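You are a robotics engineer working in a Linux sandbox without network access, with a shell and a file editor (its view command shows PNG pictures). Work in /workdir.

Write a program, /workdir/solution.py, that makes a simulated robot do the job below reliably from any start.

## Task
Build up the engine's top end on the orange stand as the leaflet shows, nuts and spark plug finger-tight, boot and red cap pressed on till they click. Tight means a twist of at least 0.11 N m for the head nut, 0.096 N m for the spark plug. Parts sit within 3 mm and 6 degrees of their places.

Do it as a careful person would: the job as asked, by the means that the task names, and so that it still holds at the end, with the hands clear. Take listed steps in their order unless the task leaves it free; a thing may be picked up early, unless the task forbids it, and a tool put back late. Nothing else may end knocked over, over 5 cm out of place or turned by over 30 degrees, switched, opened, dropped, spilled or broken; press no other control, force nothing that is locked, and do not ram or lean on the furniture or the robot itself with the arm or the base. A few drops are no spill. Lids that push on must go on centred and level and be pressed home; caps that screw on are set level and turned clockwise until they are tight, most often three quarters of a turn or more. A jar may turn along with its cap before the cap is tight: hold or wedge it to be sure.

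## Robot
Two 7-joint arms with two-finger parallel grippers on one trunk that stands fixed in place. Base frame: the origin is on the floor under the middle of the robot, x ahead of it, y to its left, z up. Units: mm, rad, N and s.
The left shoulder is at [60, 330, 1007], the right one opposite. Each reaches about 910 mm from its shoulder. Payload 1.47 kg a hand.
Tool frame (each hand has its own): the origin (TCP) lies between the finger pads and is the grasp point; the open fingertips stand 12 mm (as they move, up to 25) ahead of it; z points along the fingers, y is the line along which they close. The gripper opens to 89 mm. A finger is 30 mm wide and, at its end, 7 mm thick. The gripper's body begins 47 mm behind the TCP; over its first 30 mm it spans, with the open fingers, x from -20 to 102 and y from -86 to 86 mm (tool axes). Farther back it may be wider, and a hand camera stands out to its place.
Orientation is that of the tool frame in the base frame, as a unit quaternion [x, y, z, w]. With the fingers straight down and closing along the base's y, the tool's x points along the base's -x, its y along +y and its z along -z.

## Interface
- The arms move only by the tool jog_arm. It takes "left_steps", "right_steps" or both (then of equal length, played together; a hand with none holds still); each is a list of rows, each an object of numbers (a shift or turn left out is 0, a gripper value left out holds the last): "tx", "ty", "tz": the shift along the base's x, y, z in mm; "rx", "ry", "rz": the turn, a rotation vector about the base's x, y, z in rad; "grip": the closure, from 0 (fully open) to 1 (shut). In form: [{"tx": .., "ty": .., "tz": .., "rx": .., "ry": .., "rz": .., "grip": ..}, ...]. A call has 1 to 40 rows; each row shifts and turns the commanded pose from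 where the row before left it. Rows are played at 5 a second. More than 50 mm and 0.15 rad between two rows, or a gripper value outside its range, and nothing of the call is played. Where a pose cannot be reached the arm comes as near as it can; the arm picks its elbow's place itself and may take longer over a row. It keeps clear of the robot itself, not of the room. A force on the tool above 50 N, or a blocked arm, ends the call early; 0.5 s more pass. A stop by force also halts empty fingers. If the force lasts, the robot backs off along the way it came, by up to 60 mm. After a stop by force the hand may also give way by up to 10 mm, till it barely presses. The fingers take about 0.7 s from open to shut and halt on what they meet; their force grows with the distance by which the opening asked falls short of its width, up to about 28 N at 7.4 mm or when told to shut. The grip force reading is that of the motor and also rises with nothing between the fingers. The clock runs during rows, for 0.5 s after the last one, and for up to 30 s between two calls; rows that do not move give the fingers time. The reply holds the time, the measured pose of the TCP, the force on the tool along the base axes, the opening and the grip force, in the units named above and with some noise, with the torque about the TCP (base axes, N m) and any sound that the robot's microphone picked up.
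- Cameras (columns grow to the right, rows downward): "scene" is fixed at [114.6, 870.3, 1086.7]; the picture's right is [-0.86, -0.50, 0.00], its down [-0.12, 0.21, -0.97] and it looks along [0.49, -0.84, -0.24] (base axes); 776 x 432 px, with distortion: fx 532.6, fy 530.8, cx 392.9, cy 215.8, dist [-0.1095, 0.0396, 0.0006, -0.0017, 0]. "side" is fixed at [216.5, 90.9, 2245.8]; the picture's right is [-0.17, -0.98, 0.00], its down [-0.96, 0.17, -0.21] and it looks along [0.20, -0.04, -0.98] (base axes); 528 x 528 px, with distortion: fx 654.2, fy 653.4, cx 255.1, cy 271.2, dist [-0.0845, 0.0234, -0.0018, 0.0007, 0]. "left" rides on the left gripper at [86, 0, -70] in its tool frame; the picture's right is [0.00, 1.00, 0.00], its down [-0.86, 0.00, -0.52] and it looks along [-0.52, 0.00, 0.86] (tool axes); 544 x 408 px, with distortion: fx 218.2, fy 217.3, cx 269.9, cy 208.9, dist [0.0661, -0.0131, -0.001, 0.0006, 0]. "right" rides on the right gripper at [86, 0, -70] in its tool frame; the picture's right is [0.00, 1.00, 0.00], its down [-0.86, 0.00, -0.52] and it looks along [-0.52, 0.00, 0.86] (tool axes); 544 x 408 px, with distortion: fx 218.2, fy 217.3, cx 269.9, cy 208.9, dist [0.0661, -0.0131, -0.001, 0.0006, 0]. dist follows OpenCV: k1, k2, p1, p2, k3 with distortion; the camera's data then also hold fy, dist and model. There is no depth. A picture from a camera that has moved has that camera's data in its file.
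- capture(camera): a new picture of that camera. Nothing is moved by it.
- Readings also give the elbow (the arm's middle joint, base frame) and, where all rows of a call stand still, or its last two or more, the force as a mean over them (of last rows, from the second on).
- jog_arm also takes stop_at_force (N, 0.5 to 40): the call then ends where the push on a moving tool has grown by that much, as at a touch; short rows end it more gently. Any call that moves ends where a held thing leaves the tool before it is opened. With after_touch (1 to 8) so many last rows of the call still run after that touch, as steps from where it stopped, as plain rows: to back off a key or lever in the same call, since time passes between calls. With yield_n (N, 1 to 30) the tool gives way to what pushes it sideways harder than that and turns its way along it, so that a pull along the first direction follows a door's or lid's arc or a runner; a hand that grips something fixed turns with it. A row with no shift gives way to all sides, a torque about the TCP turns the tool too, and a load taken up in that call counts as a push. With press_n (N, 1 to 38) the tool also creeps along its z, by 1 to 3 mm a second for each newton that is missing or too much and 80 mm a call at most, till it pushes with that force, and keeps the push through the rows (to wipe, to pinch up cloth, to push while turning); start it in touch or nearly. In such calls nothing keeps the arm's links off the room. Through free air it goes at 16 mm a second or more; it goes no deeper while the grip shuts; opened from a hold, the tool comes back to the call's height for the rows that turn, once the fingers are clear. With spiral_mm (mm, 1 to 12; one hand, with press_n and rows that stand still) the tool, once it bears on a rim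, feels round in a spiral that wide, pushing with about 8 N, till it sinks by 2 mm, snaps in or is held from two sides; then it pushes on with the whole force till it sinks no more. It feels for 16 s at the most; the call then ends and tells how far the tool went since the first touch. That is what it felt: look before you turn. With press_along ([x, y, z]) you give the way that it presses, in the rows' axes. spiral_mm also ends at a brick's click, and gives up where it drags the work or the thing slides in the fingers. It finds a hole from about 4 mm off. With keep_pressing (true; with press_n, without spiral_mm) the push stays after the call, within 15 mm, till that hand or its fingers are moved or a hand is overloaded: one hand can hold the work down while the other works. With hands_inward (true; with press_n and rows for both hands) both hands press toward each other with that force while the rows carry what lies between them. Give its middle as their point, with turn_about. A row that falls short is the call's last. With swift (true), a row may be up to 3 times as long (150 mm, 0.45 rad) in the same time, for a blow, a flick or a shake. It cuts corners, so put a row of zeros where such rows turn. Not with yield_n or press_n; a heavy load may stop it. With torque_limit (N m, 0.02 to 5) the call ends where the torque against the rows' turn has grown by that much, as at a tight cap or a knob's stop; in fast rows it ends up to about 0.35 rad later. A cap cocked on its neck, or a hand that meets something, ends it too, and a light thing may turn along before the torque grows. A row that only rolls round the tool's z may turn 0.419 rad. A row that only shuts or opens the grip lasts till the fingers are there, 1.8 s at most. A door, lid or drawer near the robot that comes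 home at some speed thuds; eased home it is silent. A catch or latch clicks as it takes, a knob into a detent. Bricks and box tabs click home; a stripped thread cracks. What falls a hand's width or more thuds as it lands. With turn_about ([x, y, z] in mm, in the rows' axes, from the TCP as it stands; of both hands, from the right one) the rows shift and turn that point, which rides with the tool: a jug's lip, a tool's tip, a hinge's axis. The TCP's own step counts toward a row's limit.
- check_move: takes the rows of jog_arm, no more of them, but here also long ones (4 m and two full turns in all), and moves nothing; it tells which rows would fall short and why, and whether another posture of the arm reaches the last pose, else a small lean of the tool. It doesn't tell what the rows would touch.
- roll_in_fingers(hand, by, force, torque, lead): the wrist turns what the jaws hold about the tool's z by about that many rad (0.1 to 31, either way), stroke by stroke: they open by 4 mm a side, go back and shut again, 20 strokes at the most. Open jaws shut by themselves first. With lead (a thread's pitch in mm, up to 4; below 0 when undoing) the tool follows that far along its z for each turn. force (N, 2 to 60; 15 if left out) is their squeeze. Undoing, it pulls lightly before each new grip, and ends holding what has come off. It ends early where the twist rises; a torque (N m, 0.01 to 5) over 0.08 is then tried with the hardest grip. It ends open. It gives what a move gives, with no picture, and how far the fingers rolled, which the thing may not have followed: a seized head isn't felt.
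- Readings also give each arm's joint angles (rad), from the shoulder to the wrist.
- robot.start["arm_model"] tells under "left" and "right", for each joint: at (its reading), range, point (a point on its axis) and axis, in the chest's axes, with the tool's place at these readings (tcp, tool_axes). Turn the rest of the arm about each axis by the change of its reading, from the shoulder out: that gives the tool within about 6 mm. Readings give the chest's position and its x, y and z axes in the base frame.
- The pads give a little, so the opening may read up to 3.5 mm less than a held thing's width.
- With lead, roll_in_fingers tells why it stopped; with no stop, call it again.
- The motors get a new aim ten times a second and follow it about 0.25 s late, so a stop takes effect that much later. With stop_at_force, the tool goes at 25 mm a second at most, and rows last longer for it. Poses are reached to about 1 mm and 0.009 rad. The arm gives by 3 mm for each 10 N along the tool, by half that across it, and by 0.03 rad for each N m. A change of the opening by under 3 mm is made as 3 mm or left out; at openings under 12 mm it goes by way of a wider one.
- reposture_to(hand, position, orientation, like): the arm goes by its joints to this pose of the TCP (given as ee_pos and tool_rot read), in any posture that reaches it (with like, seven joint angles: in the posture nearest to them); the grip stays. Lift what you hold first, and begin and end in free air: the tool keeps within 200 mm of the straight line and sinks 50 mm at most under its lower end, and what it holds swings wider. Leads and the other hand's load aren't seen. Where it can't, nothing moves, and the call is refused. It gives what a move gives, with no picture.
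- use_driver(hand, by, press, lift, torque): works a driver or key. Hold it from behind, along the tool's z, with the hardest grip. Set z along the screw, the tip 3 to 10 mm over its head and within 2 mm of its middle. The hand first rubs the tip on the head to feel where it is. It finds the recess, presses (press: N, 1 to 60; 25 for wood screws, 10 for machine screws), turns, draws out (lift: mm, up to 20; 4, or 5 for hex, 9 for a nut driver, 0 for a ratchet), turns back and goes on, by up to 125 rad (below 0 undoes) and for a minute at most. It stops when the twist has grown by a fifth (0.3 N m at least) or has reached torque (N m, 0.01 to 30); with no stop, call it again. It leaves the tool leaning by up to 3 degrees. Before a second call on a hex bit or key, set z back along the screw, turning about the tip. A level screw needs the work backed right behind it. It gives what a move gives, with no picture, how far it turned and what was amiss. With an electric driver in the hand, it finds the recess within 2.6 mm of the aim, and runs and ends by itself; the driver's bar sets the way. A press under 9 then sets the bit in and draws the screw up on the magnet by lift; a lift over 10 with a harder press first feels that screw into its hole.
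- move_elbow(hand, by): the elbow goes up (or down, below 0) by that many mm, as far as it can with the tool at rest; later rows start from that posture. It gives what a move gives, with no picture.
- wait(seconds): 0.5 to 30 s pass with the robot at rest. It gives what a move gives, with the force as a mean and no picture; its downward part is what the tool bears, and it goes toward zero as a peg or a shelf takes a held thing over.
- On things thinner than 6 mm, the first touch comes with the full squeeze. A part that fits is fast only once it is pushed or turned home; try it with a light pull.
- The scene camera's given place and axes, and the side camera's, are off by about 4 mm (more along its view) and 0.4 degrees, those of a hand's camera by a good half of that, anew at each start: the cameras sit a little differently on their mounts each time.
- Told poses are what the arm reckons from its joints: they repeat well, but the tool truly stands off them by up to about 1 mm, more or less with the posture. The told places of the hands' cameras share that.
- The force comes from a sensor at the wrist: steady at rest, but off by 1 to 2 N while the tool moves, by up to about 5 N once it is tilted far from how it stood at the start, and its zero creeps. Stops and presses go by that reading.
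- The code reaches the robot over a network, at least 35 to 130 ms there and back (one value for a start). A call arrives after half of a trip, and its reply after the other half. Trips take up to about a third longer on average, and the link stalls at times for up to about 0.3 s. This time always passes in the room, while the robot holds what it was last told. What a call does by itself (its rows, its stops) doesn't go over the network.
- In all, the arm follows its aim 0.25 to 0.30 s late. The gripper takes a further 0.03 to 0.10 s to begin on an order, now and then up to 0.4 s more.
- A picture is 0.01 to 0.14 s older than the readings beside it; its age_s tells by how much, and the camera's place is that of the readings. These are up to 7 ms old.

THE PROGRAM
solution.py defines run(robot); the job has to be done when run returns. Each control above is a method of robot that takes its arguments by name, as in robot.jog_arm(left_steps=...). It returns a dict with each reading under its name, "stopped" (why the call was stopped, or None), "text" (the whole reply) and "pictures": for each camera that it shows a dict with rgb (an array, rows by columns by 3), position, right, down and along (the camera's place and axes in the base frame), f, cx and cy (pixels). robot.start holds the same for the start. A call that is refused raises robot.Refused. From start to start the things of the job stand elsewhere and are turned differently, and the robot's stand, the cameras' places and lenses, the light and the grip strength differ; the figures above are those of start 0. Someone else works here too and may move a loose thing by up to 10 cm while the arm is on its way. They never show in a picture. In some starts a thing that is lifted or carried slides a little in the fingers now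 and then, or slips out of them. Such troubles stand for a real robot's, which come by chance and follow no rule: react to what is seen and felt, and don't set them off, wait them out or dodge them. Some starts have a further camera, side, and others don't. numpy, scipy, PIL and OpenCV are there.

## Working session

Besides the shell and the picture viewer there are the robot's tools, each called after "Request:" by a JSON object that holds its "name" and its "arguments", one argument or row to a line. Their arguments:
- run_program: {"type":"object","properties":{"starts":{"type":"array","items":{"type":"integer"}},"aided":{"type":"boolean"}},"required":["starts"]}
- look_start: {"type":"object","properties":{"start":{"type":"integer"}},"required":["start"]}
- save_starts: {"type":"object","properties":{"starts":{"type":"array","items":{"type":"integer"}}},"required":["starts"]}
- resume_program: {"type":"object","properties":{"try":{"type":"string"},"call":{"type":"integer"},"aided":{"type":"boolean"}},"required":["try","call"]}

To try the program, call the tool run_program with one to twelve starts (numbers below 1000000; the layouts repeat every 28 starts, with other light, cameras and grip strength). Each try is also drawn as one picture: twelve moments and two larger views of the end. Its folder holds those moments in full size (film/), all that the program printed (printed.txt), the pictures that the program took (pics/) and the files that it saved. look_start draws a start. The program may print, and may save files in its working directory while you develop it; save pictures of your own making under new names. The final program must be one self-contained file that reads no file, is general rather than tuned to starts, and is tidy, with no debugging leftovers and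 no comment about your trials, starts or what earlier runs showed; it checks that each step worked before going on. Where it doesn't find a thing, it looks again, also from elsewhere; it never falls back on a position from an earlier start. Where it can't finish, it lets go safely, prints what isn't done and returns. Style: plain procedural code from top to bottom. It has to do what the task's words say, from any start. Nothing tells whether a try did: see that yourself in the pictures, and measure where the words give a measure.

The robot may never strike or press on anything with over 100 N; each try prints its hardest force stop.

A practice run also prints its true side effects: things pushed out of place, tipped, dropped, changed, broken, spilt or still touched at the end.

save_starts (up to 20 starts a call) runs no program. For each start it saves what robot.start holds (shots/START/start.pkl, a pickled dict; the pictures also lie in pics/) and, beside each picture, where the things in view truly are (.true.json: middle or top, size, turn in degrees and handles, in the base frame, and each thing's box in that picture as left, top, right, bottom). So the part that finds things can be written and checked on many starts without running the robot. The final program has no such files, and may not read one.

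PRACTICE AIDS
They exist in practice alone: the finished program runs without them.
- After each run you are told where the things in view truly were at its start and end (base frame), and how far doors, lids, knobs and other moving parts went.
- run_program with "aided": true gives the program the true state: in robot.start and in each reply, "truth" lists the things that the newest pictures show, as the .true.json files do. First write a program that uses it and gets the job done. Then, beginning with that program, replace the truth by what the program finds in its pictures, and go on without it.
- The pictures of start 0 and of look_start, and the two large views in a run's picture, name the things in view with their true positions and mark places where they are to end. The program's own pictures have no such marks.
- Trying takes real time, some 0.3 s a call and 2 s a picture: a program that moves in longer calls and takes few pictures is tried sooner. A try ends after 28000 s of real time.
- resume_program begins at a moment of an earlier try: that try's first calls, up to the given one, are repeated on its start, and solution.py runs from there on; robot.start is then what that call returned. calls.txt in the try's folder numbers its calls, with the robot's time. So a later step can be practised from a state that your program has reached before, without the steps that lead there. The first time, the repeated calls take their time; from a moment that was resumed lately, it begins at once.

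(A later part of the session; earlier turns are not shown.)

Request:
{"name": "run_program", "arguments": {
  "starts": [184,185,186,187,188,189,190,191,192,193,194,195]
}}

```text
start 184: the program ran to its end; ended at 1080 s after 607 calls; force stops 0; side effects: none; picture: runs/051_start184/film.png
truly, at the start (base frame, mm): crankcase middle [604.0, 121.0, 823.0], turned -92.0 degrees; base gasket middle [615.0, 467.0, 758.0], turned -90.0 degrees; cylinder barrel middle [593.0, 288.0, 779.0], turned -71.0 degrees; hollow dowel middle [383.0, 400.0, 748.0], turned -21.0 degrees; hollow dowel middle [539.0, 449.0, 757.0], turned -29.0 degrees; hollow dowel middle [597.0, 391.0, 757.0], turned -156.0 degrees; hollow dowel middle [501.0, 336.0, 757.0], turned -11.0 degrees; head gasket middle [674.0, -245.0, 751.0], turned 158.0 degrees; cylinder head middle [597.0, -90.0, 762.0], turned -139.0 degrees; copper washer middle [503.0, -33.0, 758.0], turned -93.0 degrees; copper washer middle [500.0, -93.0, 758.0], turned -93.0 degrees; copper washer middle [497.0, -153.0, 758.0], turned -93.0 degrees; copper washer middle [494.0, -213.0, 758.0], turned -93.0 degrees; head nut middle [444.0, 173.0, 746.0], turned 126.0 degrees; head nut middle [386.0, -76.0, 755.0], turned 54.0 degrees; head nut middle [418.0, -213.0, 756.0], turned -14.0 degrees
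truly, at the end (base frame, mm): crankcase middle [604.0, 121.0, 823.0], turned -93.0 degrees; base gasket middle [618.0, 121.0, 817.0], turned -92.0 degrees; cylinder barrel middle [618.0, 114.0, 847.0], turned -92.0 degrees; hollow dowel middle [586.0, 89.0, 877.0], turned -58.0 degrees; hollow dowel middle [652.0, 151.0, 816.0], turned -14.0 degrees; hollow dowel middle [585.0, 90.0, 816.0], turned -36.0 degrees; hollow dowel middle [652.0, 151.0, 877.0], turned 76.0 degrees; head gasket middle [619.0, 121.0, 878.0], turned 178.0 degrees; cylinder head middle [619.0, 121.0, 892.0], turned -92.0 degrees; copper washer middle [649.0, 87.0, 894.0], turned -174.0 degrees; copper washer middle [653.0, 150.0, 894.0], turned 159.0 degrees; copper washer middle [588.0, 154.0, 894.0], turned -60.0 degrees; head nut middle [585.0, 90.0, 908.0], turned 111.0 degrees; head nut middle [652.0, 151.0, 908.0], turned 4.0 degrees; head nut middle [649.0, 87.0, 908.0], turned 117.0 degrees; head nut middle [588.0, 154.0, 908.0], turned 162.0 degrees
fitted: cap
fitted: dowel
fitted: dowel
fitted: base gasket
fitted: barrel
fitted: dowel
fitted: dowel
fitted: head gasket
fitted: head
fitted: washer
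fitted: washer
fitted: washer
fitted: washer
fitted: nut
fitted: nut
fitted: nut
fitted: nut
fitted: plug
fitted: boot

start 185: the program ran to its end; ended at 1132 s after 615 calls; force stops 0; side effects: none; picture: runs/051_start185/film.png
truly, at the start (base frame, mm): crankcase middle [683.0, 33.0, 823.0], turned -18.0 degrees; base gasket middle [715.0, 367.0, 758.0], turned -90.0 degrees; cylinder barrel middle [685.0, 241.0, 779.0], turned -83.0 degrees; hollow dowel middle [529.0, 180.0, 757.0], turned 172.0 degrees; hollow dowel middle [481.0, 179.0, 748.0], turned -75.0 degrees; hollow dowel middle [628.0, 373.0, 757.0], turned -33.0 degrees; hollow dowel middle [613.0, 429.0, 757.0], turned 169.0 degrees; head gasket middle [695.0, -355.0, 755.0], turned 158.0 degrees; cylinder head middle [572.0, -389.0, 762.0], turned 1.0 degrees; copper washer middle [601.0, -136.0, 758.0], turned -88.0 degrees; copper washer middle [602.0, -196.0, 758.0], turned -88.0 degrees; copper washer middle [604.0, -256.0, 758.0], turned -88.0 degrees; copper washer middle [606.0, -316.0, 758.0], turned -88.0 degrees; head nut middle [547.0, -95.0, 755.0], turned -8.0 degrees; head nut middle [565.0, -174.0, 755.0], turned 118.0 degrees; head nut middle [478.0, -221.0, 746.0], turned -173.0 degrees
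truly, at the end (base frame, mm): crankcase middle [645.0, 31.0, 823.0], turned -16.0 degrees; base gasket middle [649.0, 46.0, 817.0], turned -16.0 degrees; cylinder barrel middle [654.0, 44.0, 847.0], turned -16.0 degrees; hollow dowel middle [627.0, 85.0, 877.0], turned -27.0 degrees; hollow dowel middle [670.0, 6.0, 816.0], turned 62.0 degrees; hollow dowel middle [627.0, 85.0, 816.0], turned 108.0 degrees; head gasket middle [648.0, 45.0, 878.0], turned -106.0 degrees; cylinder head middle [649.0, 46.0, 892.0], turned -16.0 degrees; copper washer middle [688.0, 67.0, 894.0], turned -74.0 degrees; copper washer middle [671.0, 5.0, 894.0], turned -105.0 degrees; copper washer middle [626.0, 85.0, 894.0], turned -71.0 degrees; copper washer middle [609.0, 23.0, 894.0], turned -108.0 degrees; head nut middle [688.0, 67.0, 908.0], turned -13.0 degrees; head nut middle [627.0, 85.0, 908.0], turned 68.0 degrees; head nut middle [609.0, 23.0, 908.0], turned 36.0 degrees; head nut middle [671.0, 6.0, 908.0], turned 124.0 degrees
fitted: cap
fitted: dowel
fitted: dowel
fitted: base gasket
fitted: barrel
fitted: dowel
fitted: dowel
fitted: head gasket
fitted: head
fitted: washer
fitted: washer
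fitted: washer
fitted: washer
fitted: nut
fitted: nut
fitted: nut
fitted: nut
fitted: plug
fitted: boot

start 186: the program ran to its end; ended at 1104 s after 592 calls; force stops 0; side effects: none; picture: runs/051_start186/film.png
truly, at the start (base frame, mm): crankcase middle [669.0, 29.0, 823.0], turned -86.0 degrees; base gasket middle [715.0, 367.0, 758.0], turned -90.0 degrees; cylinder barrel middle [681.0, 201.0, 779.0], turned -32.0 degrees; hollow dowel middle [564.0, 272.0, 757.0], turned 26.0 degrees; hollow dowel middle [560.0, 189.0, 757.0], turned -69.0 degrees; hollow dowel middle [608.0, 420.0, 757.0], turned 39.0 degrees; hollow dowel middle [649.0, 460.0, 746.0], turned 179.0 degrees; head gasket middle [630.0, -369.0, 754.0], turned 40.0 degrees; cylinder head middle [716.0, -184.0, 762.0], turned -102.0 degrees; copper washer middle [608.0, -144.0, 758.0], turned -88.0 degrees; copper washer middle [611.0, -204.0, 758.0], turned -88.0 degrees; copper washer middle [613.0, -264.0, 758.0], turned -88.0 degrees; copper washer middle [615.0, -323.0, 759.0], turned -89.0 degrees; head nut middle [578.0, -109.0, 755.0], turned -38.0 degrees; head nut middle [714.0, -351.0, 755.0], turned 103.0 degrees; head nut middle [516.0, -249.0, 755.0], turned 15.0 degrees
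truly, at the end (base frame, mm): crankcase middle [626.0, 50.0, 823.0], turned -86.0 degrees; base gasket middle [641.0, 52.0, 817.0], turned 94.0 degrees; cylinder barrel middle [642.0, 46.0, 847.0], turned -86.0 degrees; hollow dowel middle [671.0, 86.0, 816.0], turned 86.0 degrees; hollow dowel middle [612.0, 17.0, 877.0], turned -146.0 degrees; hollow dowel middle [612.0, 17.0, 816.0], turned 37.0 degrees; hollow dowel middle [671.0, 86.0, 877.0], turned 74.0 degrees; head gasket middle [641.0, 52.0, 878.0], turned 4.0 degrees; cylinder head middle [642.0, 51.0, 892.0], turned -86.0 degrees; copper washer middle [671.0, 85.0, 894.0], turned -128.0 degrees; copper washer middle [607.0, 80.0, 894.0], turned -78.0 degrees; copper washer middle [611.0, 17.0, 894.0], turned -97.0 degrees; copper washer middle [675.0, 21.0, 894.0], turned 54.0 degrees; head nut middle [612.0, 17.0, 908.0], turned 59.0 degrees; head nut middle [675.0, 22.0, 908.0], turned 128.0 degrees; head nut middle [671.0, 85.0, 908.0], turned 77.0 degrees
fitted: cap
fitted: dowel
fitted: dowel
fitted: base gasket
fitted: barrel
fitted: dowel
fitted: dowel
fitted: head gasket
fitted: head
fitted: washer
fitted: washer
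fitted: washer
fitted: washer
fitted: nut
fitted: nut
fitted: nut
fitted: nut
fitted: plug
fitted: boot

start 187: the program ran to its end; ended at 1312 s after 759 calls; force stops 0; side effects: none; picture: runs/051_start187/film.png
truly, at the start (base frame, mm): crankcase middle [717.0, 127.0, 823.0], turned -78.0 degrees; base gasket middle [641.0, 459.0, 756.0], turned -70.0 degrees; cylinder barrel middle [682.0, 329.0, 779.0], turned -93.0 degrees; hollow dowel middle [536.0, 554.0, 746.0], turned -180.0 degrees; hollow dowel middle [572.0, 552.0, 746.0], turned -174.0 degrees; hollow dowel middle [632.0, 551.0, 748.0], turned 156.0 degrees; hollow dowel middle [483.0, 530.0, 748.0], turned 154.0 degrees; head gasket middle [680.0, -186.0, 755.0], turned 20.0 degrees; cylinder head middle [712.0, -62.0, 762.0], turned -90.0 degrees; copper washer middle [605.0, -32.0, 758.0], turned -90.0 degrees; copper washer middle [605.0, -92.0, 758.0], turned -90.0 degrees; copper washer middle [605.0, -152.0, 758.0], turned -90.0 degrees; copper washer middle [605.0, -212.0, 758.0], turned -90.0 degrees; head nut middle [504.0, 101.0, 746.0], turned 124.0 degrees; head nut middle [505.0, -139.0, 755.0], turned 132.0 degrees; head nut middle [752.0, -294.0, 746.0], turned 92.0 degrees
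truly, at the end (base frame, mm): crankcase middle [664.0, 139.0, 823.0], turned -78.0 degrees; base gasket middle [679.0, 141.0, 817.0], turned -78.0 degrees; cylinder barrel middle [680.0, 135.0, 847.0], turned -78.0 degrees; hollow dowel middle [704.0, 179.0, 816.0], turned 46.0 degrees; hollow dowel middle [704.0, 179.0, 877.0], turned -64.0 degrees; hollow dowel middle [654.0, 104.0, 877.0], turned 90.0 degrees; head gasket middle [679.0, 141.0, 878.0], turned -78.0 degrees; cylinder head middle [679.0, 142.0, 892.0], turned -79.0 degrees; copper washer middle [704.0, 180.0, 894.0], turned -103.0 degrees; copper washer middle [717.0, 117.0, 894.0], turned -128.0 degrees; copper washer middle [641.0, 167.0, 894.0], turned -117.0 degrees; copper washer middle [653.0, 104.0, 894.0], turned 14.0 degrees; head nut middle [716.0, 117.0, 908.0], turned 124.0 degrees; head nut middle [654.0, 104.0, 908.0], turned 100.0 degrees; head nut middle [703.0, 179.0, 908.0], turned 149.0 degrees; head nut middle [641.0, 167.0, 908.0], turned -133.0 degrees
fitted: cap
fitted: dowel
fitted: dowel
fitted: base gasket
fitted: barrel
the fingers met something beside the dowel; trying again
the fingers met something beside the dowel; trying again
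fitted: dowel
fitted: dowel
fitted: head gasket
fitted: head
fitted: washer
fitted: washer
fitted: washer
fitted: washer
fitted: nut
the nut can't be taken as it lies; trying again
the nut slipped out of the fingers over its place
the nut isn't seen in its place; trying again
fitted: nut
fitted: nut
the nut slipped out of the fingers; trying again
fitted: nut
fitted: plug
fitted: boot

start 188: the program ran to its end; ended at 1970 s after 992 calls; force stops 0; side effects: none; picture: runs/051_start188/film.png
truly, at the start (base frame, mm): crankcase middle [667.0, 138.0, 823.0], turned -92.0 degrees; base gasket middle [664.0, 477.0, 758.0], turned -91.0 degrees; cylinder barrel middle [684.0, 297.0, 779.0], turned 91.0 degrees; hollow dowel middle [486.0, 301.0, 757.0], turned 10.0 degrees; hollow dowel middle [544.0, 266.0, 757.0], turned -66.0 degrees; hollow dowel middle [542.0, 516.0, 757.0], turned -29.0 degrees; hollow dowel middle [485.0, 247.0, 748.0], turned 61.0 degrees; head gasket middle [630.0, -162.0, 755.0], turned -3.0 degrees; cylinder head middle [653.0, -48.0, 762.0], turned -85.0 degrees; copper washer middle [544.0, -27.0, 758.0], turned -85.0 degrees; copper washer middle [548.0, -86.0, 758.0], turned -85.0 degrees; copper washer middle [553.0, -146.0, 758.0], turned -85.0 degrees; copper washer middle [558.0, -206.0, 758.0], turned -85.0 degrees; head nut middle [464.0, 87.0, 746.0], turned -154.0 degrees; head nut middle [729.0, -194.0, 755.0], turned -172.0 degrees; head nut middle [432.0, -209.0, 752.0], turned 112.0 degrees
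truly, at the end (base frame, mm): crankcase middle [667.0, 138.0, 823.0], turned -92.0 degrees; base gasket middle [683.0, 137.0, 817.0], turned 88.0 degrees; cylinder barrel middle [682.0, 131.0, 847.0], turned -93.0 degrees; hollow dowel middle [649.0, 107.0, 877.0], turned -41.0 degrees; hollow dowel middle [649.0, 107.0, 816.0], turned -32.0 degrees; hollow dowel middle [715.0, 168.0, 816.0], turned -15.0 degrees; hollow dowel middle [715.0, 168.0, 877.0], turned -98.0 degrees; head gasket middle [682.0, 138.0, 878.0], turned 88.0 degrees; cylinder head middle [683.0, 137.0, 892.0], turned -92.0 degrees; copper washer middle [716.0, 168.0, 894.0], turned -56.0 degrees; copper washer middle [713.0, 104.0, 894.0], turned 0.0 degrees; copper washer middle [652.0, 170.0, 894.0], turned 129.0 degrees; copper washer middle [649.0, 106.0, 894.0], turned -124.0 degrees; head nut middle [649.0, 107.0, 908.0], turned 112.0 degrees; head nut middle [713.0, 104.0, 908.0], turned 121.0 degrees; head nut middle [651.0, 171.0, 908.0], turned 13.0 degrees
fitted: cap
fitted: dowel
fitted: dowel
fitted: base gasket
fitted: barrel
fitted: dowel
fitted: dowel
fitted: head gasket
fitted: head
fitted: washer
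fitted: washer
fitted: washer
fitted: washer
fitted: nut
fitted: nut
fitted: nut
fitted: nut
fitted: plug
the boot doesn't go into its place; trying again
the boot doesn't go into its place; trying again
the boot doesn't go into its place; trying again
the boot doesn't go into its place; trying again
the boot doesn't go into its place; trying again
the boot doesn't go into its place; trying again
fitted: boot

start 189: the program ran to its end; ended at 607 s after 417 calls; force stops 0; side effects: none; picture: runs/051_start189/film.png
truly, at the start (base frame, mm): crankcase middle [619.0, 29.0, 823.0], turned -101.0 degrees; base gasket middle [571.0, 375.0, 757.0], turned 11.0 degrees; cylinder barrel middle [612.0, 216.0, 779.0], turned -90.0 degrees; hollow dowel middle [422.0, 122.0, 746.0], turned 177.0 degrees; hollow dowel middle [484.0, 239.0, 757.0], turned -169.0 degrees; hollow dowel middle [467.0, 317.0, 757.0], turned 147.0 degrees; hollow dowel middle [372.0, 276.0, 746.0], turned 102.0 degrees; head gasket middle [480.0, -385.0, 750.0], turned -75.0 degrees; cylinder head middle [576.0, -161.0, 762.0], turned -93.0 degrees; copper washer middle [509.0, -136.0, 758.0], turned -93.0 degrees; copper washer middle [506.0, -196.0, 758.0], turned -93.0 degrees; copper washer middle [503.0, -256.0, 758.0], turned -93.0 degrees; copper washer middle [499.0, -315.0, 758.0], turned -93.0 degrees; head nut middle [429.0, 51.0, 746.0], turned 94.0 degrees; head nut middle [615.0, -343.0, 755.0], turned -149.0 degrees; head nut middle [591.0, -250.0, 755.0], turned 50.0 degrees
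truly, at the end (base frame, mm): crankcase middle [619.0, 29.0, 823.0], turned -101.0 degrees; base gasket middle [635.0, 26.0, 817.0], turned -11.0 degrees; cylinder barrel middle [633.0, 20.0, 847.0], turned -101.0 degrees; hollow dowel middle [672.0, 51.0, 877.0], turned 46.0 degrees; hollow dowel middle [672.0, 52.0, 816.0], turned 65.0 degrees; hollow dowel middle [597.0, 1.0, 816.0], turned -178.0 degrees; hollow dowel middle [597.0, 1.0, 877.0], turned 55.0 degrees; head gasket middle [502.0, -325.0, 750.0], turned -66.0 degrees; cylinder head middle [576.0, -161.0, 762.0], turned -93.0 degrees; copper washer middle [509.0, -136.0, 758.0], turned -93.0 degrees; copper washer middle [506.0, -196.0, 758.0], turned -93.0 degrees; copper washer middle [503.0, -256.0, 758.0], turned -93.0 degrees; copper washer middle [499.0, -315.0, 758.0], turned -93.0 degrees; head nut middle [429.0, 51.0, 746.0], turned 94.0 degrees; head nut middle [615.0, -343.0, 755.0], turned -149.0 degrees; head nut middle [591.0, -250.0, 755.0], turned 50.0 degrees
fitted: cap
fitted: dowel
fitted: dowel
fitted: base gasket
fitted: barrel
fitted: dowel
fitted: dowel
the head gasket slipped out of the fingers; trying again
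stopped: the head gasket couldn't be fitted
not done: head gasket, head, washer, washer, washer, washer, nut, nut, nut, nut, plug, boot

start 190: the program ran to its end; ended at 1111 s after 598 calls; force stops 0; side effects: none; picture: runs/051_start190/film.png
truly, at the start (base frame, mm): crankcase middle [681.0, 185.0, 823.0], turned -83.0 degrees; base gasket middle [652.0, 587.0, 751.0], turned -100.0 degrees; cylinder barrel middle [712.0, 384.0, 779.0], turned -173.0 degrees; hollow dowel middle [573.0, 502.0, 757.0], turned 56.0 degrees; hollow dowel middle [541.0, 506.0, 757.0], turned 42.0 degrees; hollow dowel middle [531.0, 455.0, 757.0], turned -75.0 degrees; hollow dowel middle [580.0, 569.0, 757.0], turned 105.0 degrees; head gasket middle [683.0, -197.0, 755.0], turned -88.0 degrees; cylinder head middle [695.0, -31.0, 762.0], turned -154.0 degrees; copper washer middle [611.0, 7.0, 758.0], turned -92.0 degrees; copper washer middle [609.0, -53.0, 758.0], turned -92.0 degrees; copper washer middle [607.0, -113.0, 758.0], turned -92.0 degrees; copper washer middle [605.0, -173.0, 758.0], turned -92.0 degrees; head nut middle [523.0, 127.0, 746.0], turned -86.0 degrees; head nut middle [571.0, -11.0, 755.0], turned -144.0 degrees; head nut middle [534.0, -49.0, 756.0], turned -23.0 degrees
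truly, at the end (base frame, mm): crankcase middle [680.0, 186.0, 823.0], turned -83.0 degrees; base gasket middle [696.0, 187.0, 817.0], turned -173.0 degrees; cylinder barrel middle [696.0, 181.0, 847.0], turned -83.0 degrees; hollow dowel middle [668.0, 151.0, 816.0], turned -180.0 degrees; head gasket middle [695.0, 187.0, 878.0], turned 7.0 degrees; cylinder head middle [695.0, 188.0, 892.0], turned -83.0 degrees; copper washer middle [731.0, 160.0, 894.0], turned -11.0 degrees; copper washer middle [668.0, 152.0, 894.0], turned 106.0 degrees; copper washer middle [723.0, 223.0, 894.0], turned -103.0 degrees; copper washer middle [659.0, 215.0, 894.0], turned -84.0 degrees; head nut middle [668.0, 152.0, 908.0], turned 108.0 degrees; head nut middle [731.0, 160.0, 908.0], turned 107.0 degrees; head nut middle [660.0, 215.0, 908.0], turned 87.0 degrees; head nut middle [723.0, 223.0, 908.0], turned 61.0 degrees; spark plug middle [695.0, 188.0, 922.0], turned 83.0 degrees; plug boot middle [695.0, 188.0, 946.0], turned 162.0 degrees
fitted: cap
fitted: dowel
fitted: dowel
fitted: base gasket
fitted: barrel
fitted: dowel
fitted: dowel
fitted: head gasket
fitted: head
fitted: washer
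fitted: washer
fitted: washer
fitted: washer
fitted: nut
fitted: nut
fitted: nut
the nut can't be taken as it lies; trying again
fitted: nut
fitted: plug
fitted: boot

start 191: the program ran to its end; ended at 1262 s after 690 calls; force stops 0; side effects: none; picture: runs/051_start191/film.png
truly, at the start (base frame, mm): crankcase middle [760.0, 91.0, 823.0], turned -91.0 degrees; base gasket middle [690.0, 455.0, 754.0], turned -145.0 degrees; cylinder barrel middle [826.0, 242.0, 779.0], turned -172.0 degrees; hollow dowel middle [649.0, 229.0, 757.0], turned 91.0 degrees; hollow dowel middle [623.0, 316.0, 757.0], turned -142.0 degrees; hollow dowel middle [591.0, 197.0, 757.0], turned 48.0 degrees; hollow dowel middle [618.0, 369.0, 757.0], turned 157.0 degrees; head gasket middle [775.0, -312.0, 754.0], turned -33.0 degrees; cylinder head middle [744.0, -135.0, 762.0], turned -88.0 degrees; copper washer middle [655.0, -82.0, 758.0], turned -90.0 degrees; copper washer middle [655.0, -142.0, 758.0], turned -90.0 degrees; copper washer middle [655.0, -202.0, 758.0], turned -90.0 degrees; copper washer middle [655.0, -262.0, 758.0], turned -90.0 degrees; head nut middle [765.0, -52.0, 755.0], turned 15.0 degrees; head nut middle [526.0, -293.0, 746.0], turned -150.0 degrees; head nut middle [669.0, -315.0, 755.0], turned -110.0 degrees
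truly, at the end (base frame, mm): crankcase middle [651.0, 103.0, 823.0], turned -91.0 degrees; base gasket middle [666.0, 102.0, 817.0], turned -91.0 degrees; cylinder barrel middle [665.0, 97.0, 847.0], turned -91.0 degrees; hollow dowel middle [698.0, 134.0, 877.0], turned -27.0 degrees; hollow dowel middle [698.0, 134.0, 816.0], turned 92.0 degrees; hollow dowel middle [633.0, 71.0, 877.0], turned -67.0 degrees; hollow dowel middle [633.0, 71.0, 816.0], turned -173.0 degrees; head gasket middle [666.0, 103.0, 878.0], turned -1.0 degrees; cylinder head middle [666.0, 103.0, 892.0], turned -91.0 degrees; copper washer middle [698.0, 70.0, 894.0], turned -62.0 degrees; copper washer middle [699.0, 133.0, 894.0], turned -113.0 degrees; copper washer middle [634.0, 71.0, 894.0], turned 32.0 degrees; copper washer middle [635.0, 135.0, 894.0], turned -109.0 degrees; head nut middle [697.0, 70.0, 908.0], turned 120.0 degrees; head nut middle [634.0, 135.0, 908.0], turned 14.0 degrees; head nut middle [698.0, 134.0, 908.0], turned 67.0 degrees
fitted: cap
fitted: dowel
fitted: dowel
fitted: base gasket
fitted: barrel
fitted: dowel
fitted: dowel
fitted: head gasket
fitted: head
the fingers didn't get hold of the washer; trying again
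fitted: washer
fitted: washer
fitted: washer
fitted: washer
the nut can't be taken as it lies; trying again
fitted: nut
fitted: nut
the nut can't be taken as it lies; trying again
fitted: nut
fitted: nut
fitted: plug
fitted: boot

start 192: the program ran to its end; ended at 1205 s after 646 calls; force stops 0; side effects: none; picture: runs/051_start192/film.png
truly, at the start (base frame, mm): crankcase middle [505.0, 40.0, 823.0], turned 92.0 degrees; base gasket middle [606.0, 376.0, 758.0], turned -54.0 degrees; cylinder barrel middle [657.0, 192.0, 779.0], turned 11.0 degrees; hollow dowel middle [381.0, 210.0, 746.0], turned -92.0 degrees; hollow dowel middle [483.0, 337.0, 757.0], turned 84.0 degrees; hollow dowel middle [471.0, 424.0, 757.0], turned 100.0 degrees; hollow dowel middle [400.0, 320.0, 757.0], turned -122.0 degrees; head gasket middle [607.0, -270.0, 758.0], turned 173.0 degrees; cylinder head middle [612.0, -162.0, 762.0], turned -90.0 degrees; copper washer middle [505.0, -132.0, 758.0], turned -90.0 degrees; copper washer middle [505.0, -192.0, 758.0], turned -90.0 degrees; copper washer middle [505.0, -252.0, 758.0], turned -90.0 degrees; copper washer middle [505.0, -312.0, 758.0], turned -90.0 degrees; head nut middle [389.0, 8.0, 746.0], turned 177.0 degrees; head nut middle [663.0, -370.0, 755.0], turned 176.0 degrees; head nut middle [413.0, -313.0, 755.0], turned 129.0 degrees
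truly, at the end (base frame, mm): crankcase middle [505.0, 40.0, 823.0], turned 92.0 degrees; base gasket middle [490.0, 40.0, 817.0], turned -88.0 degrees; cylinder barrel middle [490.0, 46.0, 847.0], turned 93.0 degrees; hollow dowel middle [459.0, 7.0, 816.0], turned -98.0 degrees; hollow dowel middle [520.0, 73.0, 877.0], turned 134.0 degrees; hollow dowel middle [460.0, 6.0, 877.0], turned -30.0 degrees; hollow dowel middle [520.0, 73.0, 816.0], turned 15.0 degrees; head gasket middle [490.0, 40.0, 878.0], turned -87.0 degrees; cylinder head middle [490.0, 40.0, 892.0], turned -87.0 degrees; copper washer middle [457.0, 70.0, 894.0], turned -122.0 degrees; copper washer middle [523.0, 9.0, 894.0], turned 173.0 degrees; copper washer middle [521.0, 73.0, 894.0], turned 0.0 degrees; copper washer middle [459.0, 7.0, 894.0], turned 6.0 degrees; head nut middle [457.0, 70.0, 908.0], turned -24.0 degrees; head nut middle [521.0, 73.0, 908.0], turned 121.0 degrees; head nut middle [459.0, 6.0, 908.0], turned 140.0 degrees
fitted: cap
fitted: dowel
fitted: dowel
the base gasket slipped out of the fingers; trying again
fitted: base gasket
fitted: barrel
fitted: dowel
fitted: dowel
fitted: head gasket
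fitted: head
fitted: washer
fitted: washer
fitted: washer
fitted: washer
fitted: nut
fitted: nut
fitted: nut
the nut can't be taken as it lies; trying again
the nut can't be taken as it lies; trying again
fitted: nut
fitted: plug
fitted: boot

start 193: the program ran to its end; ended at 1119 s after 649 calls; force stops 0; side effects: none; picture: runs/051_start193/film.png
truly, at the start (base frame, mm): crankcase middle [624.0, 76.0, 823.0], turned -105.0 degrees; base gasket middle [715.0, 417.0, 758.0], turned -90.0 degrees; cylinder barrel middle [546.0, 512.0, 776.0], turned 88.0 degrees; hollow dowel middle [640.0, 253.0, 757.0], turned -30.0 degrees; hollow dowel middle [621.0, 300.0, 757.0], turned 70.0 degrees; hollow dowel middle [640.0, 344.0, 757.0], turned -99.0 degrees; hollow dowel middle [623.0, 373.0, 757.0], turned -72.0 degrees; head gasket middle [782.0, -232.0, 752.0], turned 56.0 degrees; cylinder head middle [678.0, -107.0, 762.0], turned -93.0 degrees; copper washer middle [605.0, -82.0, 758.0], turned -90.0 degrees; copper washer middle [605.0, -142.0, 758.0], turned -90.0 degrees; copper washer middle [605.0, -202.0, 758.0], turned -90.0 degrees; copper washer middle [605.0, -262.0, 758.0], turned -90.0 degrees; head nut middle [494.0, 50.0, 746.0], turned 157.0 degrees; head nut middle [613.0, -330.0, 755.0], turned -58.0 degrees; head nut middle [636.0, -274.0, 755.0], turned -25.0 degrees
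truly, at the end (base frame, mm): crankcase middle [625.0, 76.0, 823.0], turned -105.0 degrees; base gasket middle [639.0, 73.0, 817.0], turned 74.0 degrees; cylinder barrel middle [637.0, 67.0, 847.0], turned -105.0 degrees; hollow dowel middle [678.0, 95.0, 816.0], turned -39.0 degrees; hollow dowel middle [600.0, 50.0, 877.0], turned -72.0 degrees; hollow dowel middle [600.0, 50.0, 816.0], turned -4.0 degrees; hollow dowel middle [678.0, 95.0, 877.0], turned 18.0 degrees; head gasket middle [639.0, 72.0, 878.0], turned 75.0 degrees; cylinder head middle [639.0, 72.0, 892.0], turned -105.0 degrees; copper washer middle [678.0, 95.0, 894.0], turned -7.0 degrees; copper washer middle [616.0, 112.0, 894.0], turned 178.0 degrees; copper washer middle [661.0, 33.0, 894.0], turned -37.0 degrees; copper washer middle [599.0, 50.0, 894.0], turned -86.0 degrees; head nut middle [678.0, 95.0, 908.0], turned -1.0 degrees; head nut middle [662.0, 33.0, 908.0], turned 141.0 degrees; head nut middle [600.0, 50.0, 908.0], turned 105.0 degrees
fitted: cap
fitted: dowel
fitted: dowel
fitted: base gasket
fitted: barrel
fitted: dowel
fitted: dowel
the head gasket slipped out of the fingers; trying again
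fitted: head gasket
fitted: head
fitted: washer
fitted: washer
fitted: washer
fitted: washer
fitted: nut
fitted: nut
the nut slipped out of the fingers; trying again
the nut can't be taken as it lies; trying again
the nut slipped out of the fingers; trying again
fitted: nut
fitted: nut
fitted: plug
fitted: boot

start 194: the program ran to its end; ended at 1137 s after 618 calls; force stops 0; side effects: none; picture: runs/051_start194/film.png
truly, at the start (base frame, mm): crankcase middle [706.0, 136.0, 823.0], turned 6.0 degrees; base gasket middle [759.0, 477.0, 758.0], turned -177.0 degrees; cylinder barrel middle [760.0, 345.0, 779.0], turned -89.0 degrees; hollow dowel middle [675.0, 450.0, 757.0], turned -166.0 degrees; hollow dowel middle [638.0, 352.0, 757.0], turned -171.0 degrees; hollow dowel middle [628.0, 531.0, 757.0], turned 149.0 degrees; hollow dowel middle [633.0, 476.0, 757.0], turned -148.0 degrees; head gasket middle [740.0, -242.0, 755.0], turned -113.0 degrees; cylinder head middle [755.0, -98.0, 762.0], turned 82.0 degrees; copper washer middle [650.0, -36.0, 758.0], turned -89.0 degrees; copper washer middle [651.0, -96.0, 758.0], turned -89.0 degrees; copper washer middle [652.0, -156.0, 758.0], turned -89.0 degrees; copper washer middle [653.0, -216.0, 758.0], turned -89.0 degrees; head nut middle [540.0, 154.0, 746.0], turned 117.0 degrees; head nut middle [594.0, -309.0, 746.0], turned -93.0 degrees; head nut middle [618.0, -245.0, 755.0], turned 158.0 degrees
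truly, at the end (base frame, mm): crankcase middle [687.0, 147.0, 823.0], turned 6.0 degrees; base gasket middle [685.0, 162.0, 817.0], turned -174.0 degrees; cylinder barrel middle [692.0, 162.0, 847.0], turned 6.0 degrees; hollow dowel middle [721.0, 133.0, 877.0], turned -177.0 degrees; hollow dowel middle [650.0, 190.0, 877.0], turned -65.0 degrees; hollow dowel middle [650.0, 190.0, 816.0], turned 152.0 degrees; hollow dowel middle [721.0, 134.0, 816.0], turned -72.0 degrees; head gasket middle [685.0, 161.0, 878.0], turned -84.0 degrees; cylinder head middle [686.0, 162.0, 892.0], turned 5.0 degrees; copper washer middle [720.0, 133.0, 894.0], turned -34.0 degrees; copper washer middle [713.0, 196.0, 894.0], turned -65.0 degrees; copper washer middle [650.0, 190.0, 894.0], turned -65.0 degrees; copper washer middle [657.0, 126.0, 894.0], turned -22.0 degrees; head nut middle [714.0, 197.0, 908.0], turned -2.0 degrees; head nut middle [650.0, 190.0, 908.0], turned -71.0 degrees; head nut middle [720.0, 133.0, 908.0], turned 151.0 degrees
fitted: cap
fitted: dowel
fitted: dowel
fitted: base gasket
fitted: barrel
fitted: dowel
fitted: dowel
fitted: head gasket
fitted: head
fitted: washer
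fitted: washer
fitted: washer
fitted: washer
fitted: nut
fitted: nut
fitted: nut
fitted: nut
fitted: plug
fitted: boot

start 195: the program ran to its end; ended at 1291 s after 733 calls; force stops 0; side effects: none; picture: runs/051_start195/film.png
truly, at the start (base frame, mm): crankcase middle [686.0, 37.0, 823.0], turned 92.0 degrees; base gasket middle [767.0, 402.0, 758.0], turned 177.0 degrees; cylinder barrel middle [759.0, 244.0, 779.0], turned -3.0 degrees; hollow dowel middle [669.0, 433.0, 757.0], turned 7.0 degrees; hollow dowel middle [567.0, 311.0, 757.0], turned 36.0 degrees; hollow dowel middle [621.0, 393.0, 757.0], turned 122.0 degrees; hollow dowel middle [553.0, 225.0, 757.0], turned -30.0 degrees; head gasket middle [675.0, -313.0, 759.0], turned 30.0 degrees; cylinder head middle [762.0, -162.0, 762.0], turned -90.0 degrees; copper washer middle [655.0, -132.0, 758.0], turned -90.0 degrees; copper washer middle [655.0, -192.0, 758.0], turned -90.0 degrees; copper washer middle [655.0, -252.0, 758.0], turned -90.0 degrees; copper washer middle [655.0, -312.0, 758.0], turned -90.0 degrees; head nut middle [734.0, -53.0, 746.0], turned -175.0 degrees; head nut middle [593.0, -281.0, 755.0], turned 83.0 degrees; head nut middle [812.0, -327.0, 755.0], turned -11.0 degrees
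truly, at the end (base frame, mm): crankcase middle [657.0, 53.0, 823.0], turned 94.0 degrees; base gasket middle [641.0, 52.0, 817.0], turned -176.0 degrees; cylinder barrel middle [641.0, 58.0, 847.0], turned 93.0 degrees; hollow dowel middle [671.0, 86.0, 877.0], turned -123.0 degrees; hollow dowel middle [671.0, 86.0, 816.0], turned 60.0 degrees; hollow dowel middle [612.0, 18.0, 816.0], turned 127.0 degrees; hollow dowel middle [611.0, 18.0, 877.0], turned -74.0 degrees; head gasket middle [642.0, 52.0, 878.0], turned 3.0 degrees; cylinder head middle [641.0, 52.0, 892.0], turned -86.0 degrees; copper washer middle [671.0, 86.0, 894.0], turned -130.0 degrees; copper washer middle [676.0, 22.0, 894.0], turned -14.0 degrees; copper washer middle [612.0, 18.0, 894.0], turned -76.0 degrees; head nut middle [612.0, 18.0, 908.0], turned -171.0 degrees; head nut middle [676.0, 22.0, 908.0], turned 126.0 degrees; head nut middle [608.0, 82.0, 908.0], turned 97.0 degrees; head nut middle [671.0, 86.0, 908.0], turned 102.0 degrees
the nut can't be taken as it lies; trying again
fitted: cap
fitted: dowel
fitted: dowel
fitted: base gasket
fitted: barrel
fitted: dowel
fitted: dowel
fitted: head gasket
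fitted: head
fitted: washer
fitted: washer
the washer isn't seen in its place; trying again
fitted: washer
the washer slipped out of the fingers; trying again
fitted: washer
fitted: nut
fitted: nut
fitted: nut
fitted: nut
fitted: plug
fitted: boot
```

```bash
cd /workdir/runs; cmp ../solution.py ../tmp/solution_051.py && echo same; ls 051_start188 051_start188/film; ls 051_start188/pics | tail -8; python - <<'EOF'
import cv2,glob,numpy as np
ims=[]
for s in range(184,196):
    f=sorted(glob.glob('051_start%d/pics/*.png'%s),key=lambda p:int(p.split('/')[-1].split('_')[0]))[-1]
    a=cv2.imread(f);a=cv2.resize(a[40:340,122:422],(360,360),interpolation=cv2.INTER_CUBIC);cv2.putText(a,str(s),(4,22),0,.8,(0,255,255),2);ims.append(a)
cv2.imwrite('../tmp/a.png',np.vstack([np.hstack(ims[i:i+4]) for i in (0,4,8)]))
ims=[]
for s in range(184,196):
    a=cv2.imread('051_start%d/film.png'%s)[640:940,100:500];cv2.putText(a,str(s),(4,22),0,.8,(0,0,255),2);ims.append(a)
cv2.imwrite('../tmp/b.png',np.vstack([np.hstack(ims[i:i+4]) for i in (0,4,8)]))
EOF
grep -l "no click" 051_*/printed.txt; tail -22 051_start188/calls.txt
```

```text
same
051_start188:
calls.txt
film
film.png
pics
printed.txt
solution.py

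051_start188/film:
00_0s.png
01_59s.png
02_118s.png
03_192s.png
04_301s.png
05_470s.png
06_652s.png
07_861s.png
08_1060s.png
09_1316s.png
10_1643s.png
11_1970s.png
966_right.json
966_right.png
981_right.json
981_right.png
984_right.json
984_right.png
998_left.json
998_left.png
959 1932.2 s jog_arm
960 1933.4 s jog_arm
961 1934.9 s jog_arm
962 1935.1 s check_move
963 1939.3 s jog_arm
964 1939.4 s capture
965 1940.4 s jog_arm
966 1941.2 s jog_arm
967 1942.1 s jog_arm
968 1942.9 s jog_arm
969 1945.4 s jog_arm
970 1953.3 s jog_arm
971 1956.0 s jog_arm
972 1956.1 s capture
973 1956.3 s check_move
974 1960.2 s jog_arm
975 1961.1 s jog_arm
976 1961.2 s check_move
977 1963.3 s jog_arm
978 1968.0 s reposture_to
979 1968.2 s check_move
980 1969.8 s jog_arm
```

View /workdir/tmp/a.png

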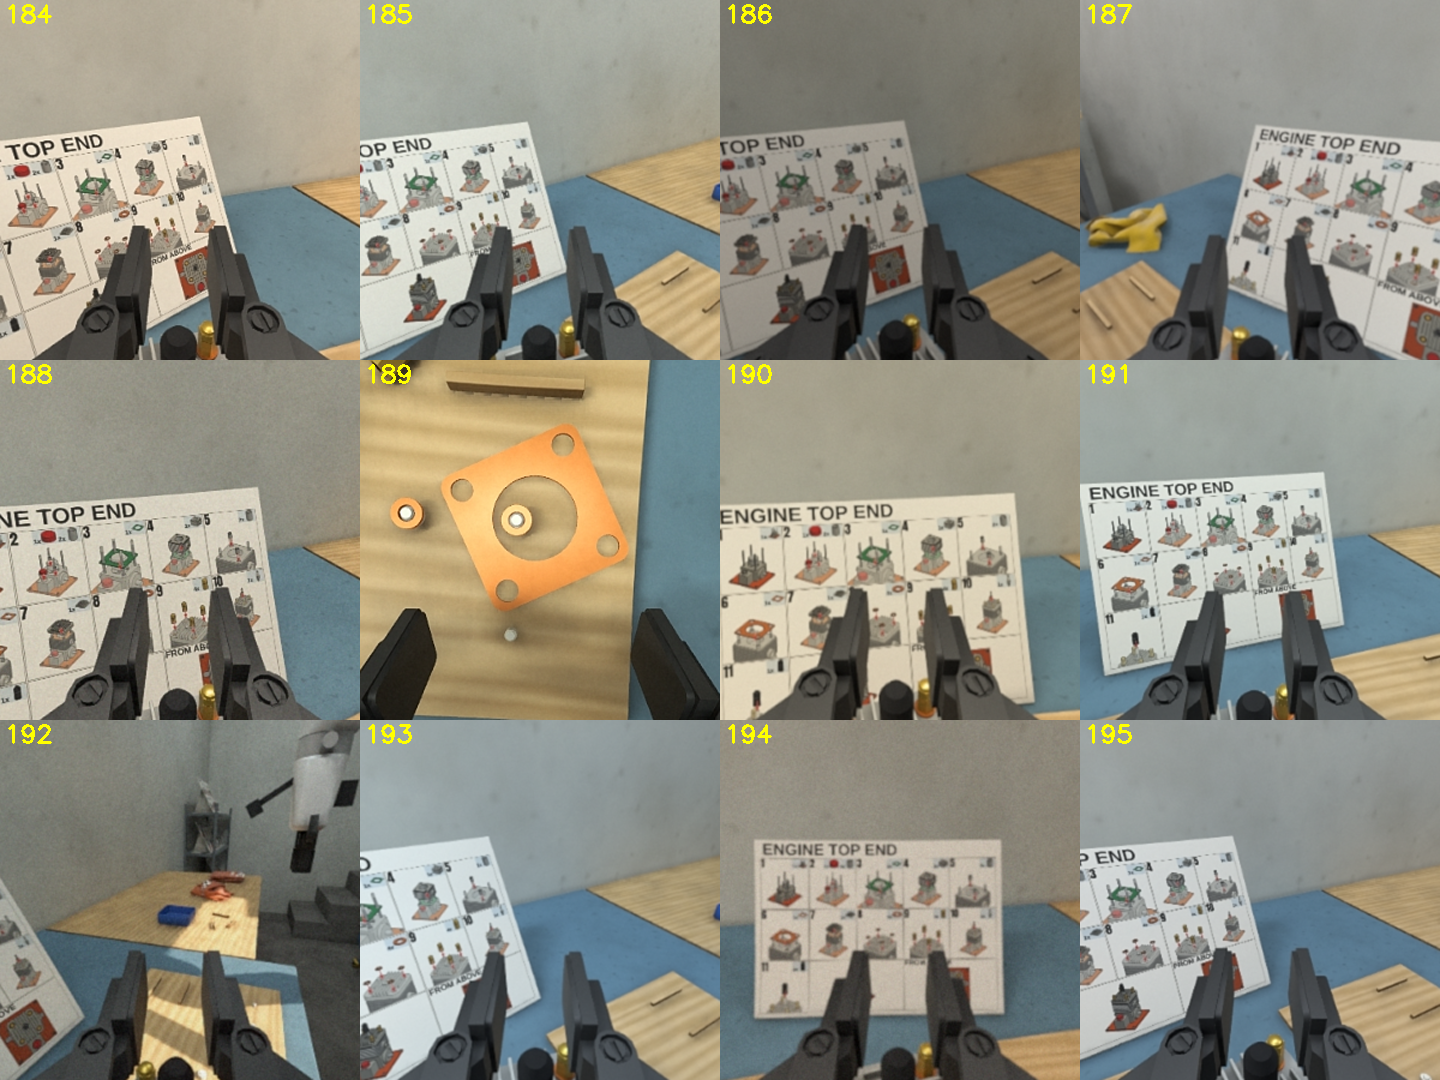

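View /workdir/runs/051_start188/film.png

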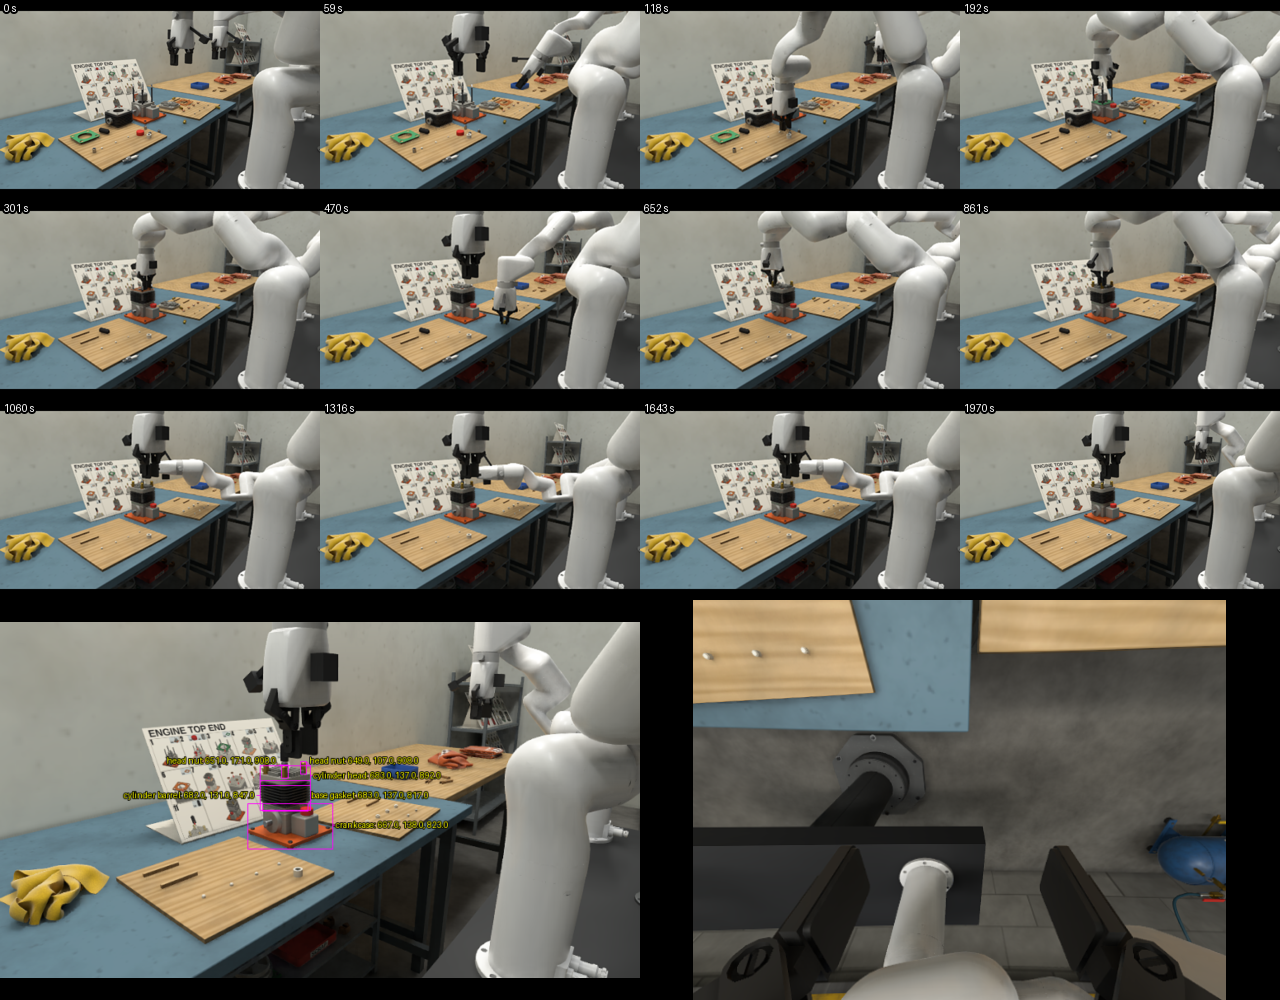

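```bash
cd /workdir/runs; python - <<'EOF'
import cv2,glob,numpy as np
ims=[]
for s in range(184,196):
    a=cv2.imread(sorted(glob.glob('051_start%d/film/11_*.png'%s))[0])
    h=cv2.cvtColor(a,cv2.COLOR_BGR2HSV);m=((h[...,0]<13)&(h[...,0]>3)&(h[...,1]>170)&(h[...,2]>110)).astype(np.uint8);m[:200]=0;m[:,520:]=0
    n,l,st,c=cv2.connectedComponentsWithStats(cv2.dilate(m,np.ones((7,7),np.uint8)));x,y=c[1+st[1:,4].argmax()]
    b=cv2.getRectSubPix(a,(170,170),(float(x),float(y-50)));b=cv2.resize(b,(400,400),interpolation=cv2.INTER_CUBIC);cv2.putText(b,str(s),(4,22),0,.8,(0,0,255),2);ims.append(b)
cv2.imwrite('../tmp/b.png',np.vstack([np.hstack(ims[i:i+4]) for i in (0,4,8)]))
ims=[]
for f in sorted(glob.glob('051_start195/pics/*.png'),key=lambda p:int(p.split('/')[-1].split('_')[0]))[-4:]: ims.append(cv2.imread(f))
ims+= [cv2.resize(cv2.imread(sorted(glob.glob('051_start195/film/11_*.png'))[0])[100:400,100:500],(544,408)),cv2.resize(cv2.imread('051_start195/film.png')[600:,693:1226],(544,408))]
cv2.imwrite('../tmp/a.png',np.vstack([np.hstack(ims[:3]),np.hstack(ims[3:6])]))
EOF
```

```text
(no output)
```

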